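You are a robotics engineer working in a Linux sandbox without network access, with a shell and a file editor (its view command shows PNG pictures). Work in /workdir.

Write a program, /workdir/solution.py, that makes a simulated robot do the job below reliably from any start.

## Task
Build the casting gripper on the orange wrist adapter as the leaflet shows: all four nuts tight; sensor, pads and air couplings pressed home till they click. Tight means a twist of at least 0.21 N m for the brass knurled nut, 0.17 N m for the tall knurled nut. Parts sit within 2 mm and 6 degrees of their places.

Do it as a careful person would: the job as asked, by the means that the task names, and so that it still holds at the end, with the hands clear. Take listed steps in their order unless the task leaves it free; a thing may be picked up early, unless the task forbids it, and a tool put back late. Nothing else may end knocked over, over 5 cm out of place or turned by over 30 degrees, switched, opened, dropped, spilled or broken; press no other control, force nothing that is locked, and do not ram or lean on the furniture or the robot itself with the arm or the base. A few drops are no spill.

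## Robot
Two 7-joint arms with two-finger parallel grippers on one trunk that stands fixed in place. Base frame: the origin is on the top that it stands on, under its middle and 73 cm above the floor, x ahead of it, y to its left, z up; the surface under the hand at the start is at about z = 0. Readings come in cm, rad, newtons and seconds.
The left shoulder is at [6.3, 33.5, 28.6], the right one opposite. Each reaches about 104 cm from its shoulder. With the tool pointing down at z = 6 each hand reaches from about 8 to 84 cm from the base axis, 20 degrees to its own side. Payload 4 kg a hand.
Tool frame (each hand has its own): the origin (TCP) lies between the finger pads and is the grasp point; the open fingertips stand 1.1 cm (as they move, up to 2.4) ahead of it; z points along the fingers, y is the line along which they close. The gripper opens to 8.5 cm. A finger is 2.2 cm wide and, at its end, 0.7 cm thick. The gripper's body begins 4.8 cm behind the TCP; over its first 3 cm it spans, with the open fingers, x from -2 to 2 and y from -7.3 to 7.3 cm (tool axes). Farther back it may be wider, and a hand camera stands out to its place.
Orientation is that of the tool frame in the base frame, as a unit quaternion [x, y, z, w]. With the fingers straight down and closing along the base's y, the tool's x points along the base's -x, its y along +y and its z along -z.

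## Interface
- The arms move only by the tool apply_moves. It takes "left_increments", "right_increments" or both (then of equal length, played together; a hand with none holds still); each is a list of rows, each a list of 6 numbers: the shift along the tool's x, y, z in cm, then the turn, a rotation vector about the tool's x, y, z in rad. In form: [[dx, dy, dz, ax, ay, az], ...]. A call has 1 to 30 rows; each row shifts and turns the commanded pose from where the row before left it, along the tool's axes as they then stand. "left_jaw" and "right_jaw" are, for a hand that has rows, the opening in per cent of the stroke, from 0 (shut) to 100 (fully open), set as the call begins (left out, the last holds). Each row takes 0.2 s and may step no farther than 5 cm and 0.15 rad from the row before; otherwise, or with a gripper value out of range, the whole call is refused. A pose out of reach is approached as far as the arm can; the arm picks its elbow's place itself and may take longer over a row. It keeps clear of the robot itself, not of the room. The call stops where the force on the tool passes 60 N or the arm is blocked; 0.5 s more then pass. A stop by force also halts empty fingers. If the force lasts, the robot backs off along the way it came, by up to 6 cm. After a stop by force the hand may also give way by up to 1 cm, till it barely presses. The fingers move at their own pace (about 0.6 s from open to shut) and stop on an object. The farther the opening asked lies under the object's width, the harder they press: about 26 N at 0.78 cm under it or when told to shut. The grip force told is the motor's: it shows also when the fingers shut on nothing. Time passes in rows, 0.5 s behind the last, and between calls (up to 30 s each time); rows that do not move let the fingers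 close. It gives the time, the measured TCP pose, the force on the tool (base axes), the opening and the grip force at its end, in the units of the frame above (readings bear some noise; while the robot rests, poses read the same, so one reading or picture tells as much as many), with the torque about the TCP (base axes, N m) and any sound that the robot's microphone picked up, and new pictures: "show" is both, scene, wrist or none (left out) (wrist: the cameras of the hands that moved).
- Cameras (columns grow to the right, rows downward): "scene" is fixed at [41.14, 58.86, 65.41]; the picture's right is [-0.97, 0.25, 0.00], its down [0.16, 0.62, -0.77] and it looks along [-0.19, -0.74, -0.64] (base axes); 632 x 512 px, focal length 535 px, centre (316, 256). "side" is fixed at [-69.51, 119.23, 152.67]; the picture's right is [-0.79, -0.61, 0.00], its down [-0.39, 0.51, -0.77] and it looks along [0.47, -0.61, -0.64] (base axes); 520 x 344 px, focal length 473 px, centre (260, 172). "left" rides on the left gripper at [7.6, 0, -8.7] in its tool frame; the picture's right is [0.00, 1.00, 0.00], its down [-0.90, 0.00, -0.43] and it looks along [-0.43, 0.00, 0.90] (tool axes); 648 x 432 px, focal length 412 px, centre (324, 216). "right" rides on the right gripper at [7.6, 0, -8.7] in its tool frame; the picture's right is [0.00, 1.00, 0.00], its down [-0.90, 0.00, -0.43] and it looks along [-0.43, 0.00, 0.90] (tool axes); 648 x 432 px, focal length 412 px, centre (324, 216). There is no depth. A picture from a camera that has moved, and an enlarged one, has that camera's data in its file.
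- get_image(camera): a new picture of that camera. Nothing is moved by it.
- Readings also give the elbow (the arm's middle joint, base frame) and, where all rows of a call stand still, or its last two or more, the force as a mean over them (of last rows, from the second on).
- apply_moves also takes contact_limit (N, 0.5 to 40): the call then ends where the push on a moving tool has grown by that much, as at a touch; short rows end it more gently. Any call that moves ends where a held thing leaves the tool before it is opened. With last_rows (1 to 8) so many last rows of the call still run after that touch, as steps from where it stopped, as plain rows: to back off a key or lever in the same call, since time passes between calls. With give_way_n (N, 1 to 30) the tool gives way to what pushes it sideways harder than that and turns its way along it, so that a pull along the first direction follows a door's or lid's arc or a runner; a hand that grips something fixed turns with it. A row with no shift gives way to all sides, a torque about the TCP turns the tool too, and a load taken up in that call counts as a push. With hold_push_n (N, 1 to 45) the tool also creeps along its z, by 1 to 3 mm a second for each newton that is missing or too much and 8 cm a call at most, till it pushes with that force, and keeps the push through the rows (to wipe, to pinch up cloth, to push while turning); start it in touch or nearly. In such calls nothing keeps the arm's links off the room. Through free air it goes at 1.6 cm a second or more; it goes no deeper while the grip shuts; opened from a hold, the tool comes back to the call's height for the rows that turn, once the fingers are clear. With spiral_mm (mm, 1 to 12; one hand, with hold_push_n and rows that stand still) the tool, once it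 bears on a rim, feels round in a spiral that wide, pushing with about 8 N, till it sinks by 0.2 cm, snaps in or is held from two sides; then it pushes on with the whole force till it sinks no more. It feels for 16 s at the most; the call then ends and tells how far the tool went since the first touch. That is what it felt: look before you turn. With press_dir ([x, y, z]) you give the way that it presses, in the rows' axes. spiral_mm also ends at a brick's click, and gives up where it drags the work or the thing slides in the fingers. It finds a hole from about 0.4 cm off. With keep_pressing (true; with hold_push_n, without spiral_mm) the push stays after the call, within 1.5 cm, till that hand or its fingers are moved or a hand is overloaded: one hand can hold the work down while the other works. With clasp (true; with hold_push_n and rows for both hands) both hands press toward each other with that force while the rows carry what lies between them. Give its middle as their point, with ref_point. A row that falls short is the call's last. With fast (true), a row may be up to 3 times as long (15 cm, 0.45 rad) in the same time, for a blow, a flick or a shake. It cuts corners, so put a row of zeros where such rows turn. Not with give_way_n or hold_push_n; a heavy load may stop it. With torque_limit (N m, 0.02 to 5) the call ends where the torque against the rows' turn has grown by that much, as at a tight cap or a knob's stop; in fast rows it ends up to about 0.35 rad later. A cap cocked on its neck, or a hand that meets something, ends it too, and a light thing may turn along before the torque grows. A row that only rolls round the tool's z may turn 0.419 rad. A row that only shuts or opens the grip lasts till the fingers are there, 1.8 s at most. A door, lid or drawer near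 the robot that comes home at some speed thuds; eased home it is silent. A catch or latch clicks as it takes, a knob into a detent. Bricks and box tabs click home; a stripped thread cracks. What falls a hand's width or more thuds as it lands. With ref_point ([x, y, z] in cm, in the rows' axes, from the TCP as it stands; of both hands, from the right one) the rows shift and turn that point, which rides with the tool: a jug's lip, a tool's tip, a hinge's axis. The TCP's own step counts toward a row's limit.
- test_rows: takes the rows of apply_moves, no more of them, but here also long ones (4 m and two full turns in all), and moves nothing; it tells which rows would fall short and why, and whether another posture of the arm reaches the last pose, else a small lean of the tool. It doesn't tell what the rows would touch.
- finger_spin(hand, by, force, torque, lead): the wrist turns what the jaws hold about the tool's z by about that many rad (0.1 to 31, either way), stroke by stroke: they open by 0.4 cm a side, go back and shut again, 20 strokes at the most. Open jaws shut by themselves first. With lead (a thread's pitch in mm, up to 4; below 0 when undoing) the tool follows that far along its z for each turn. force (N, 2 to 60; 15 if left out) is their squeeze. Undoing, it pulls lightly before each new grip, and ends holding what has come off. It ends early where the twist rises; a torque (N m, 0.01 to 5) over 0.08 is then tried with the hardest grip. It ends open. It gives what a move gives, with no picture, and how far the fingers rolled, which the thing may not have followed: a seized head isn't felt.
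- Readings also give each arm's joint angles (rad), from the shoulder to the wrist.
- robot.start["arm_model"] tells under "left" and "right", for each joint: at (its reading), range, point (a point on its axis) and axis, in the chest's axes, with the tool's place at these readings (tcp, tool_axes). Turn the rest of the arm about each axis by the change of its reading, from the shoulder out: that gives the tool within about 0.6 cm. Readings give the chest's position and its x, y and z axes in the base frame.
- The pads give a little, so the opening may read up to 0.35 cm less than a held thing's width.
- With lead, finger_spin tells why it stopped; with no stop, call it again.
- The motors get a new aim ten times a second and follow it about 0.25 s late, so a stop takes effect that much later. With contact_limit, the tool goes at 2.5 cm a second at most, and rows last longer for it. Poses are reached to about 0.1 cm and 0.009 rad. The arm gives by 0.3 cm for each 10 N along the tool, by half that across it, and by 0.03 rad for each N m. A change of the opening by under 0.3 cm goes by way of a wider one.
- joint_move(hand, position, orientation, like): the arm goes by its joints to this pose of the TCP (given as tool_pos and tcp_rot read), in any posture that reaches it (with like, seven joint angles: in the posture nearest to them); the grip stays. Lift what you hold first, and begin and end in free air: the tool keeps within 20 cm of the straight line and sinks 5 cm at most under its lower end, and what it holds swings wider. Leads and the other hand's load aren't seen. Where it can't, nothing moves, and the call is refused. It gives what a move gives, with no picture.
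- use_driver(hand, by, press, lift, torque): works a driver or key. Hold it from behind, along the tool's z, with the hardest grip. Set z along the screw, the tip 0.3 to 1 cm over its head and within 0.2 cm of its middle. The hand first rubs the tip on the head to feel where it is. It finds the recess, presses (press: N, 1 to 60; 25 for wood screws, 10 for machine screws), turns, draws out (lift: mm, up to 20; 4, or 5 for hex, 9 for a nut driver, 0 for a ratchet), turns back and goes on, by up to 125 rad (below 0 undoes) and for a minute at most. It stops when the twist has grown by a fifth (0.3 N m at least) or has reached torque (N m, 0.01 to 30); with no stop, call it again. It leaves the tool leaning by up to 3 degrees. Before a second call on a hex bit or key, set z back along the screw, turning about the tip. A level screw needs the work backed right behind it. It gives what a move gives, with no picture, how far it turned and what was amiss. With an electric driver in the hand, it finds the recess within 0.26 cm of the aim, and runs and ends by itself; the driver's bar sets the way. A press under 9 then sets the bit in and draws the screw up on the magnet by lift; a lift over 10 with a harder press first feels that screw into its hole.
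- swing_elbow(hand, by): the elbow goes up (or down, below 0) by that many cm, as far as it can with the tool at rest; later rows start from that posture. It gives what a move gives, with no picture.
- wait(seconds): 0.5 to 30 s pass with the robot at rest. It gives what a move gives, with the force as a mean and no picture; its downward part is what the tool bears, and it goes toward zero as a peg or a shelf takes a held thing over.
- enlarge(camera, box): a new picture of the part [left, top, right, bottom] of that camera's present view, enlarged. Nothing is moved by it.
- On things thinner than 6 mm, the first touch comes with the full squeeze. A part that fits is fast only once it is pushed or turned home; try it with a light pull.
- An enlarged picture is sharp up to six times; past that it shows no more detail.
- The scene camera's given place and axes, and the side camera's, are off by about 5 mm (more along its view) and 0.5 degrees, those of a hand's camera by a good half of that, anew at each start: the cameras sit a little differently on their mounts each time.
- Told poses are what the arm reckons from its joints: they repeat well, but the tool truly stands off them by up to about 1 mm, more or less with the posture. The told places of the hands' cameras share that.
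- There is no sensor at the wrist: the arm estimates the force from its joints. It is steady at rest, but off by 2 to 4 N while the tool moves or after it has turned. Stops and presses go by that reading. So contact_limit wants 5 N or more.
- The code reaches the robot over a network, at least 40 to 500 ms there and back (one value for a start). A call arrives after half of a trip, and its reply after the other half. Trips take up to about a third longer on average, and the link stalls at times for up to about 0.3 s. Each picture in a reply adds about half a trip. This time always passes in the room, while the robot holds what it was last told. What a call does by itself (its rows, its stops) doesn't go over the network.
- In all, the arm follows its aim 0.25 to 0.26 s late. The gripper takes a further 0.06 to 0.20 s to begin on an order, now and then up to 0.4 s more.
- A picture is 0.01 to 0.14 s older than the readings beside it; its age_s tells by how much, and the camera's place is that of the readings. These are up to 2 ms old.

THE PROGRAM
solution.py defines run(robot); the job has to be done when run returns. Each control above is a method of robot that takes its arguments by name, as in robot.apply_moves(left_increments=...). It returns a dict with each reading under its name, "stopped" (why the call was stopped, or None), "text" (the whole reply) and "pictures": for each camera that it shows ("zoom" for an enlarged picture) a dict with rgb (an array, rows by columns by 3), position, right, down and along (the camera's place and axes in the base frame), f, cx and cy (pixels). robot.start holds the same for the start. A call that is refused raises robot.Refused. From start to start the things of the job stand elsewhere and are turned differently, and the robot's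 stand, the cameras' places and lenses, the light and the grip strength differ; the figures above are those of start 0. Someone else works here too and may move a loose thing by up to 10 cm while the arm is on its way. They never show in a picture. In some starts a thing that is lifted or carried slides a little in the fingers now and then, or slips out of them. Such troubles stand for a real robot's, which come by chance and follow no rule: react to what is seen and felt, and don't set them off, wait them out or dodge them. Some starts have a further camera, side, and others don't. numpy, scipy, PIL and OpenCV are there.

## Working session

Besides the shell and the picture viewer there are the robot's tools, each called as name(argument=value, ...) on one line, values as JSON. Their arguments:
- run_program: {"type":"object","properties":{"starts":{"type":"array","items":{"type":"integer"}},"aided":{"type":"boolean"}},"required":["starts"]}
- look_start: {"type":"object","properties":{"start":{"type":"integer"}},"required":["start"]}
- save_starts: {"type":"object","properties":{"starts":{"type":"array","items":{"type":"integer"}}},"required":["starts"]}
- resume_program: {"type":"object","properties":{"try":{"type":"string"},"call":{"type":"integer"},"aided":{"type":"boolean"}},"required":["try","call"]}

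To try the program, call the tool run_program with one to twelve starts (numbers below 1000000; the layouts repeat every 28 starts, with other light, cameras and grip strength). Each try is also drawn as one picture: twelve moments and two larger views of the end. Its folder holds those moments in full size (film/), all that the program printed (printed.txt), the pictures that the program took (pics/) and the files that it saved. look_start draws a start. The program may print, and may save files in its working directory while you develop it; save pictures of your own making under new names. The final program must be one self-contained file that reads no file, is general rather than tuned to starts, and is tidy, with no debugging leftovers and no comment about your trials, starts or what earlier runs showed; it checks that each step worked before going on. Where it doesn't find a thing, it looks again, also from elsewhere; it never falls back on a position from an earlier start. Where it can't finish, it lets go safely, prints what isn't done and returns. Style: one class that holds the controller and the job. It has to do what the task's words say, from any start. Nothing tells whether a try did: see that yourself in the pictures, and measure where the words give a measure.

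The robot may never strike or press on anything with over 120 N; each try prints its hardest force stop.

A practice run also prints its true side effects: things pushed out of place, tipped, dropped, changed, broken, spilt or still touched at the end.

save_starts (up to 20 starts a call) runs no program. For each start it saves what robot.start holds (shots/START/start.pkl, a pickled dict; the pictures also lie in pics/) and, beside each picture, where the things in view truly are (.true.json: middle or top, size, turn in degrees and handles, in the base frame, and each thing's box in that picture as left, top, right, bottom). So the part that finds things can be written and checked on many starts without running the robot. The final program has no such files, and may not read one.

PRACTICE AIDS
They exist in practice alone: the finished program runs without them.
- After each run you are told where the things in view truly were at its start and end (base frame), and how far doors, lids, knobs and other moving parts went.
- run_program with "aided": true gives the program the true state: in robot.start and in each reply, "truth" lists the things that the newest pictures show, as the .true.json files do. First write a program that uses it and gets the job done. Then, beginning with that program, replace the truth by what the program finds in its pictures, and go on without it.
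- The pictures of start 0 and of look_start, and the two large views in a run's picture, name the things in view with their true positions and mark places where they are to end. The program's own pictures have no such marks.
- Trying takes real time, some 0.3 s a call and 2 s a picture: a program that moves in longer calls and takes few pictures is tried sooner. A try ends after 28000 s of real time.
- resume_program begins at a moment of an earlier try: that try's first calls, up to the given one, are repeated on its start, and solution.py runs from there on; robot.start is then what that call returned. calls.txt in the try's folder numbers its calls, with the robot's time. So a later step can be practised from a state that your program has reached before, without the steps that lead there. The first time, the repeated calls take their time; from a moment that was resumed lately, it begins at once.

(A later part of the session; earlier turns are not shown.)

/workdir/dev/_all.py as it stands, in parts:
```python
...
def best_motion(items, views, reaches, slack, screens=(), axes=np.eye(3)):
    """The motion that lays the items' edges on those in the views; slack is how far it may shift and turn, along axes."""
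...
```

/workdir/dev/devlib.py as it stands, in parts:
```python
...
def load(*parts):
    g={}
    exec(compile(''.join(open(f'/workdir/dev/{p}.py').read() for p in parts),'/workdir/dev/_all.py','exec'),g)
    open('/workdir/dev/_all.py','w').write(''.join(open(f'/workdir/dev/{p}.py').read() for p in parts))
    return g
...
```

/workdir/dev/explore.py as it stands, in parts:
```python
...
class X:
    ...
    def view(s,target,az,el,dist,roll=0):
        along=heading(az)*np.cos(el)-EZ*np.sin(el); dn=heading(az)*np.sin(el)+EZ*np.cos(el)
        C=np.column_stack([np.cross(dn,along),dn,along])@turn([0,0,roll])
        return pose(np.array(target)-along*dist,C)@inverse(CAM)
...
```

```bash
cd /workdir
python3 - <<'E'
import pickle,numpy as np
for r in pickle.load(open('/tmp/id.pkl','rb')):
    t=r['truth']
    if t['tilt']>0 and r['P'] : print(r['L'],r['kind'],t['tilt'],'2nd'*r['second'],'->',r['P'][0]['kind'][:4],round(r['P'][0]['tilt']),round(float(np.linalg.norm(r['P'][0]['err'])),2),round(r['P'][0]['score'],1),end=' | ')
E
```

```text
0 brass nut 90  -> bras 88 0.08 11.6 | 0 brass nut 90 2nd -> bras 89 0.1 11.2 | 1 finger 24  -> fing 22 0.05 20.8 | 1 finger 24 2nd -> fing 24 0.08 17.8 | 1 tall nut 80  -> tall 79 0.12 10.4 | 1 tall nut 80 2nd -> tall 79 0.07 12.0 | 1 pad 90  -> pad 90 0.15 11.5 | 1 pad 90 2nd -> pad 91 0.12 9.6 | 1 red coupling 5  -> red  0 0.51 7.4 | 2 finger 22  -> fing 20 0.14 15.4 | 2 finger 22 2nd -> fing 21 0.15 14.9 | 2 finger 22  -> pad 91 2.85 0.8 | 2 finger 22 2nd -> fing 18 0.21 6.7 | 3 finger 12  -> fing 6 0.32 5.7 | 3 finger 12 2nd -> fing 10 0.15 14.4 | 4 ring 180  -> ring 0 0.13 23.0 | 4 ring 180 2nd -> ring 2 0.15 22.5 | 4 finger 90  -> fing 83 0.23 12.7 | 4 finger 90 2nd -> fing 90 0.13 13.7 | 5 tall nut 87  -> tall 85 0.24 9.0 |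 5 tall nut 87 2nd -> tall 85 0.07 8.7 | 6 pad 90  -> pad 90 0.07 13.7 | 6 pad 90 2nd -> pad 89 0.02 10.1 | 7 finger 19  -> fing 19 0.11 23.4 | 7 finger 19 2nd -> fing 19 0.08 27.2 | 7 finger 90  -> fing 90 0.35 12.8 | 7 finger 90 2nd -> fing 90 0.04 15.8 | 8 brass nut 90  -> bras 96 0.24 10.3 | 8 brass nut 90 2nd -> bras 95 0.25 11.1 | 8 finger 17  -> fing 17 0.38 22.2 | 8 finger 17 2nd -> fing 18 0.23 15.9 | 8 blue coupling 87  -> blue 87 0.32 7.5 | 8 blue coupling 87 2nd -> blue 89 0.2 6.9 | 9 finger 9  -> fing 7 0.2 14.4 | 9 finger 9 2nd -> fing 8 0.13 13.9 | 10 finger 14  -> fing 14 0.11 17.8 | 10 finger 14 2nd -> fing 14 0.06 23.4 | 13 finger 18  -> fing 17 0.05 28.0 | 13 finger 18 2nd -> fing 17 0.04 22.6 | 13 finger 17  -> fing 17 0.14 28.7 | 13 finger 17 2nd -> fing 18 0.15 23.7 | 13 ring 90  -> ring 92 0.11 15.7 | 13 ring 90 2nd -> ring 91 0.1 14.6 | 14 brass nut 90  -> bras 88 0.17 10.9 | 14 brass nut 90 2nd -> bras 90 0.1 9.8 | 14 finger 90  -> fing 91 0.1 14.7 | 14 finger 90 2nd -> fing 90 0.1 16.4 | 14 pad 90  -> pad 91 0.09 12.7 | 14 pad 90 2nd -> pad 91 0.09 12.2 | 15 pad 86  -> pad 86 0.08 12.2 | 15 pad 86 2nd -> pad 86 0.08 11.2 | 15 pad 180  -> pad 36 0.44 3.6 | 15 pad 180 2nd -> pad 180 0.1 11.6 | 15 tall nut 80  -> tall 79 0.12 11.3 | 15 tall nut 80 2nd -> tall 79 0.12 10.9 | 16 brass nut 180  -> bras 180 0.04 20.5 | 16 brass nut 180 2nd -> bras 180 0.03 20.4 | 17 finger 20  -> fing 20 0.11 25.9 | 17 finger 20 2nd -> fing 21 0.09 27.4 | 18 tall nut 180  -> tall 180 0.02 12.5 | 18 tall nut 180 2nd -> tall 180 0.01 13.6 | 19 brass nut 90  -> bras 88 0.09 11.3 | 19 brass nut 90 2nd -> bras 88 0.08 10.8 | 19 tall nut 80  -> tall 81 0.13 9.7 | 19 tall nut 80 2nd -> tall 82 0.13 9.2 | 19 tall nut 80  -> tall 81 0.1 8.0 | 19 tall nut 80 2nd -> tall 80 0.09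 8.2 | 20 red coupling 1  -> red  0 0.12 11.8 | 20 finger 90  -> fing 90 0.1 22.9 | 20 finger 90 2nd -> fing 90 0.12 19.3 | 21 brass nut 53  -> bras 55 0.15 9.0 | 21 brass nut 53 2nd -> bras 54 0.12 10.0 | 22 pad 90  -> pad 89 0.15 12.2 | 22 pad 90 2nd -> pad 91 0.15 6.7 | 22 finger 26  -> fing 26 0.05 32.4 | 22 finger 26 2nd -> fing 26 0.01 27.5 | 23 sensor 1  -> sens 0 0.53 7.8 | 23 tall nut 80  -> tall 82 0.23 10.6 | 23 tall nut 80 2nd -> tall 80 0.22 10.2 | 25 pad 128  -> pad 126 0.02 14.3 | 25 pad 128 2nd -> pad 127 0.08 13.6 | 25 finger 74  -> fing 80 0.09 9.2 | 25 finger 74 2nd -> fing 73 0.14 16.8 | 27 brass nut 53  -> bras 55 0.07 9.1 | 27 brass nut 53 2nd -> bras 55 0.1 9.8 | 
```

```bash
cd /workdir/runs; ls | tr '\n' ' '; f=$(ls -d 008_* | head -1); grep -n "press\|guard" $f/printed.txt | cut -c1-230 | head -30; grep -n "commanded\|sank" -h 008_*/printed.txt | cut -c1-420 | sort | uniq | head -6
```

```text
003_start0 004_start0 005_start0 006_start0 006_start1 006_start10 006_start11 006_start2 006_start3 006_start4 006_start5 006_start6 006_start7 006_start8 006_start9 007_start0 008_start12 008_start40 008_start68 008_start96 009_start114 009_start143 009_start56 009_start85 010_start60 010_start61 010_start62 010_start63 010_start64 010_start65 010_start66 010_start67 010_start68 010_start69 010_start70 010_start71 011_start72 011_start73 011_start74 011_start75 011_start76 011_start77 011_start78 011_start79 011_start80 011_start81 011_start82 011_start83 10:    off [ 0.06 -0.08  0.  ] after guarded [ 0.09 -0.17  0.7 ]
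11:    guard t59.1 F [-0.3 -0.1  0.1] T [ 0.1  -0.09 -0.05] w 2.49 stopped in row 5 (left hand): the force on the tool changed by as much as was asked; the commanded pose now lies on the row's line, as far along as the tool got {"
12:    press 12 {'spiral_mm': 4} [-0.17 -0.4   0.37] t76.3 F [ 3.2  1.6 10.5] T [ 0.32 -0.13 -0.19] w 2.49 None {'left_mean force': [0.93, 0.77, 8.26], 'right_mean force': [-6.55, 0.34, 2.18], "left joints allow a turn about the t
21:    off [-0.  0.  0.] after guarded [ 0.01 -0.02 -0.27]
22:    guard t101.2 F [-0.4  1.5  0.6] T [-0.17  0.   -0.1 ] w 0.0 None {"right joints allow a turn about the tool's z of": [4.538, -3.142]}
27:    off [-0.  0.  0.] after guarded [0.06 0.05 1.6 ]
28:    guard t120.5 F [-1.5  1.1  0.7] T [-0.16 -0.09 -0.03] w 2.6 stopped in row 4 (right hand): the force on the tool changed by as much as was asked; the commanded pose now lies on the row's line, as far along as the tool got {
29:    press 12 {'spiral_mm': 4} [-0.06  0.22  0.82] t126.0 F [-0.7  0.5  1. ] T [-0.05 -0.15  0.05] w 2.6 stopped in row 3 (right hand): it sank and bears again, or is held from two sides; the commanded pose is now the measured o
41:    off [-0.  0.  0.] after guarded [-0.11  0.06  1.59]
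42:    guard t324.4 F [-1.5  1.7 -1. ] T [-0.11 -0.3  -0.06] w 2.79 stopped in row 4 (right hand): the force on the tool changed by as much as was asked; the commanded pose now lies on the row's line, as far along as the tool got 
43:    press 12 {'spiral_mm': 4} [0.08 0.21 0.77] t329.8 F [ 0.3  1.2 -2. ] T [-0.06 -0.01  0.03] w 2.79 stopped in row 3 (right hand): it sank and bears again, or is held from two sides; the commanded pose is now the measured one
54:    off [-0.08  0.05  0.  ] after guarded [-0.12  0.06 -0.32]
55:    guard t525.4 F [-1.8  1.6  1. ] T [-0.26 -0.25  0.18] w 1.47 None {"left joints allow a turn about the tool's z of": [2.967, -3.491]}
56:    press 8 {} [-0.14  0.01 -1.62] t527.2 F [-1.5  2.   6. ] T [0.12 0.   0.12] w 1.47 None {'left_mean force': [-1.03, 1.25, 1.73], 'right_mean force': [-0.03, 1.46, -0.98], "left joints allow a turn about the tool's z of": [2
57:    press 14 {} [-0.11  0.02 -2.78] t528.9 F [-1.6  5.6 12.1] T [-0.07  0.01  0.05] w 1.47 None {'left_mean force': [-1.07, 3.8, 7.5], 'right_mean force': [-0.12, 1.95, -1.3], "left joints allow a turn about the tool's z of": [
58:    press 22 {} [-0.1   0.03 -2.8 ] t530.7 F [-2.5 10.  21.3] T [0.03 0.3  0.03] w 1.47 None {'left_mean force': [-2.51, 9.41, 20.07], 'right_mean force': [-0.26, 2.3, -1.38], "left joints allow a turn about the tool's z of": [
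59:    press 32 {} [-0.1   0.04 -2.81] t532.4 F [-5.  15.4 32.6] T [0.03 0.35 0.  ] w 1.47 None {'left_mean force': [-4.48, 14.42, 30.48], 'right_mean force': [-0.55, 2.16, -1.33], "left joints allow a turn about the tool's z of":
64:    off [ 0. -0.  0.] after guarded [ 0.02 -0.08 -0.32]
65:    guard t555.4 F [ 1.3 -0.5  1.8] T [-0.01  0.29  0.07] w 2.4 None {"right joints allow a turn about the tool's z of": [2.793, -6.283]}
70:    off [-0. -0.  0.] after guarded [ 0.05 -0.01 -0.38]
71:    guard t572.6 F [-1.1  0.4  0.5] T [-0.07 -0.27  0.05] w 0.0 None {"right joints allow a turn about the tool's z of": [4.538, -3.142], 'stops so far': '1, the hardest at 60 N'}
75:    off [ 0.08 -0.18  0.  ] after guarded [ 0.08 -0.17 -0.34]
76:    guard t595.3 F [ 1.4 -1.7 -0.4] T [0.2  0.15 0.  ] w 2.31 None {"right joints allow a turn about the tool's z of": [4.014, -3.316], 'stops so far': '1, the hardest at 60 N'}
82:    off [0. 0. 0.] after guarded [-0.   -0.04 -0.28]
83:    guard t632.7 F [-1.5  2.3  0.3] T [-0.4  -0.21 -0.05] w 2.31 None {"right joints allow a turn about the tool's z of": [1.396, -6.109], 'stops so far': '1, the hardest at 60 N'}
89:    off [ 0. -0.  0.] after guarded [ 0.08 -0.07 -0.36]
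90:    guard t675.0 F [-1.6  0.6  0.2] T [-0.04 -0.33  0.13] w 0.0 None {"left joints allow a turn about the tool's z of": [2.967, -3.665], 'stops so far': '1, the hardest at 60 N'}
91:    press 8 {} [ 0.15 -0.1  -2.44] t676.8 F [-0.3  0.5 -0.7] T [-0.07 -0.14  0.08] w 0.0 None {'left_mean force': [-1.17, 0.75, -0.58], 'right_mean force': [-0.83, 2.34, 1.54], "left joints allow a turn about the tool's z of": 
92:    press 14 {} [ 0.31 -0.15 -3.22] t678.5 F [-1.6  3.2 14.2] T [ 0.13 -0.16 -0.04] w 0.0 None {'left_mean force': [-1.7, 3.02, 9.08], 'right_mean force': [-1.36, 1.96, 1.66], "left joints allow a turn about the tool's z of": [
93:    press 22 {} [ 0.44 -0.2  -3.23] t680.3 F [-0.4  7.6 20.7] T [-0.09  0.07 -0.07] w 0.0 None {'left_mean force': [-0.73, 6.12, 19.76], 'right_mean force': [-1.65, 1.61, 1.61], "left joints allow a turn about the tool's z of":
109:  off left stopped in row 3 (left hand): the held thing left the tool; the commanded pose is now the measured one [ 9.58 -9.59  2.35] [-0.01  0.    0.7 ] [ 0.72  0.9  -0.46  1.25  0.41  1.07 -0.53]
111:  off left stopped in row 3 (left hand): the held thing left the tool; the commanded pose is now the measured one [ 9.57 -9.51  1.09] [-0.01  0.01  0.7 ] [ 0.73  0.88 -0.46  1.24  0.41  1.08 -0.53]
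112:  off left stopped in row 3 (left hand): the held thing left the tool; the commanded pose is now the measured one [ 9.56 -9.56  2.43] [-0.01  0.01  0.69] [ 0.71  0.91 -0.5   1.24  0.45  1.08 -0.55]
115:  off left stopped in row 3 (left hand): the force on the tool changed by as much as was asked; the commanded pose now lies on the row's line, as far along as the tool got [-0.14 -0.29 -0.8 ] [ 0.01 -0.01 -0.  ] [ 1.04  0.96 -0.3   1.02  0.28  1.2  -1.32]
117:    guard t706.5 F [-0.5  0.   3.9] T [-0.23 -0.19 -0.01] w 0.0 stopped in row 3 (left hand): the force on the tool changed by as much as was asked; the commanded pose now lies on the row's line, as far along as the tool got {"left joints allow a turn about the tool's z of": [4.712, -2.269], 'stops so far': '1, the hardest at 60 N', 'stopped in row 3 (left hand)': "the force on the tool changed by as much as was 
11:    guard t57.4 F [-0.6 -0.8  0.3] T [ 0.11 -0.14 -0.06] w 2.48 stopped in row 4 (left hand): the force on the tool changed by as much as was asked; the commanded pose now lies on the row's line, as far along as the tool got {"left joints allow a turn about the tool's z of": [2.967, -3.665], 'stopped in row 4 (left hand)': "the force on the tool changed by as much as was asked; the commanded pose now lies on the r
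```

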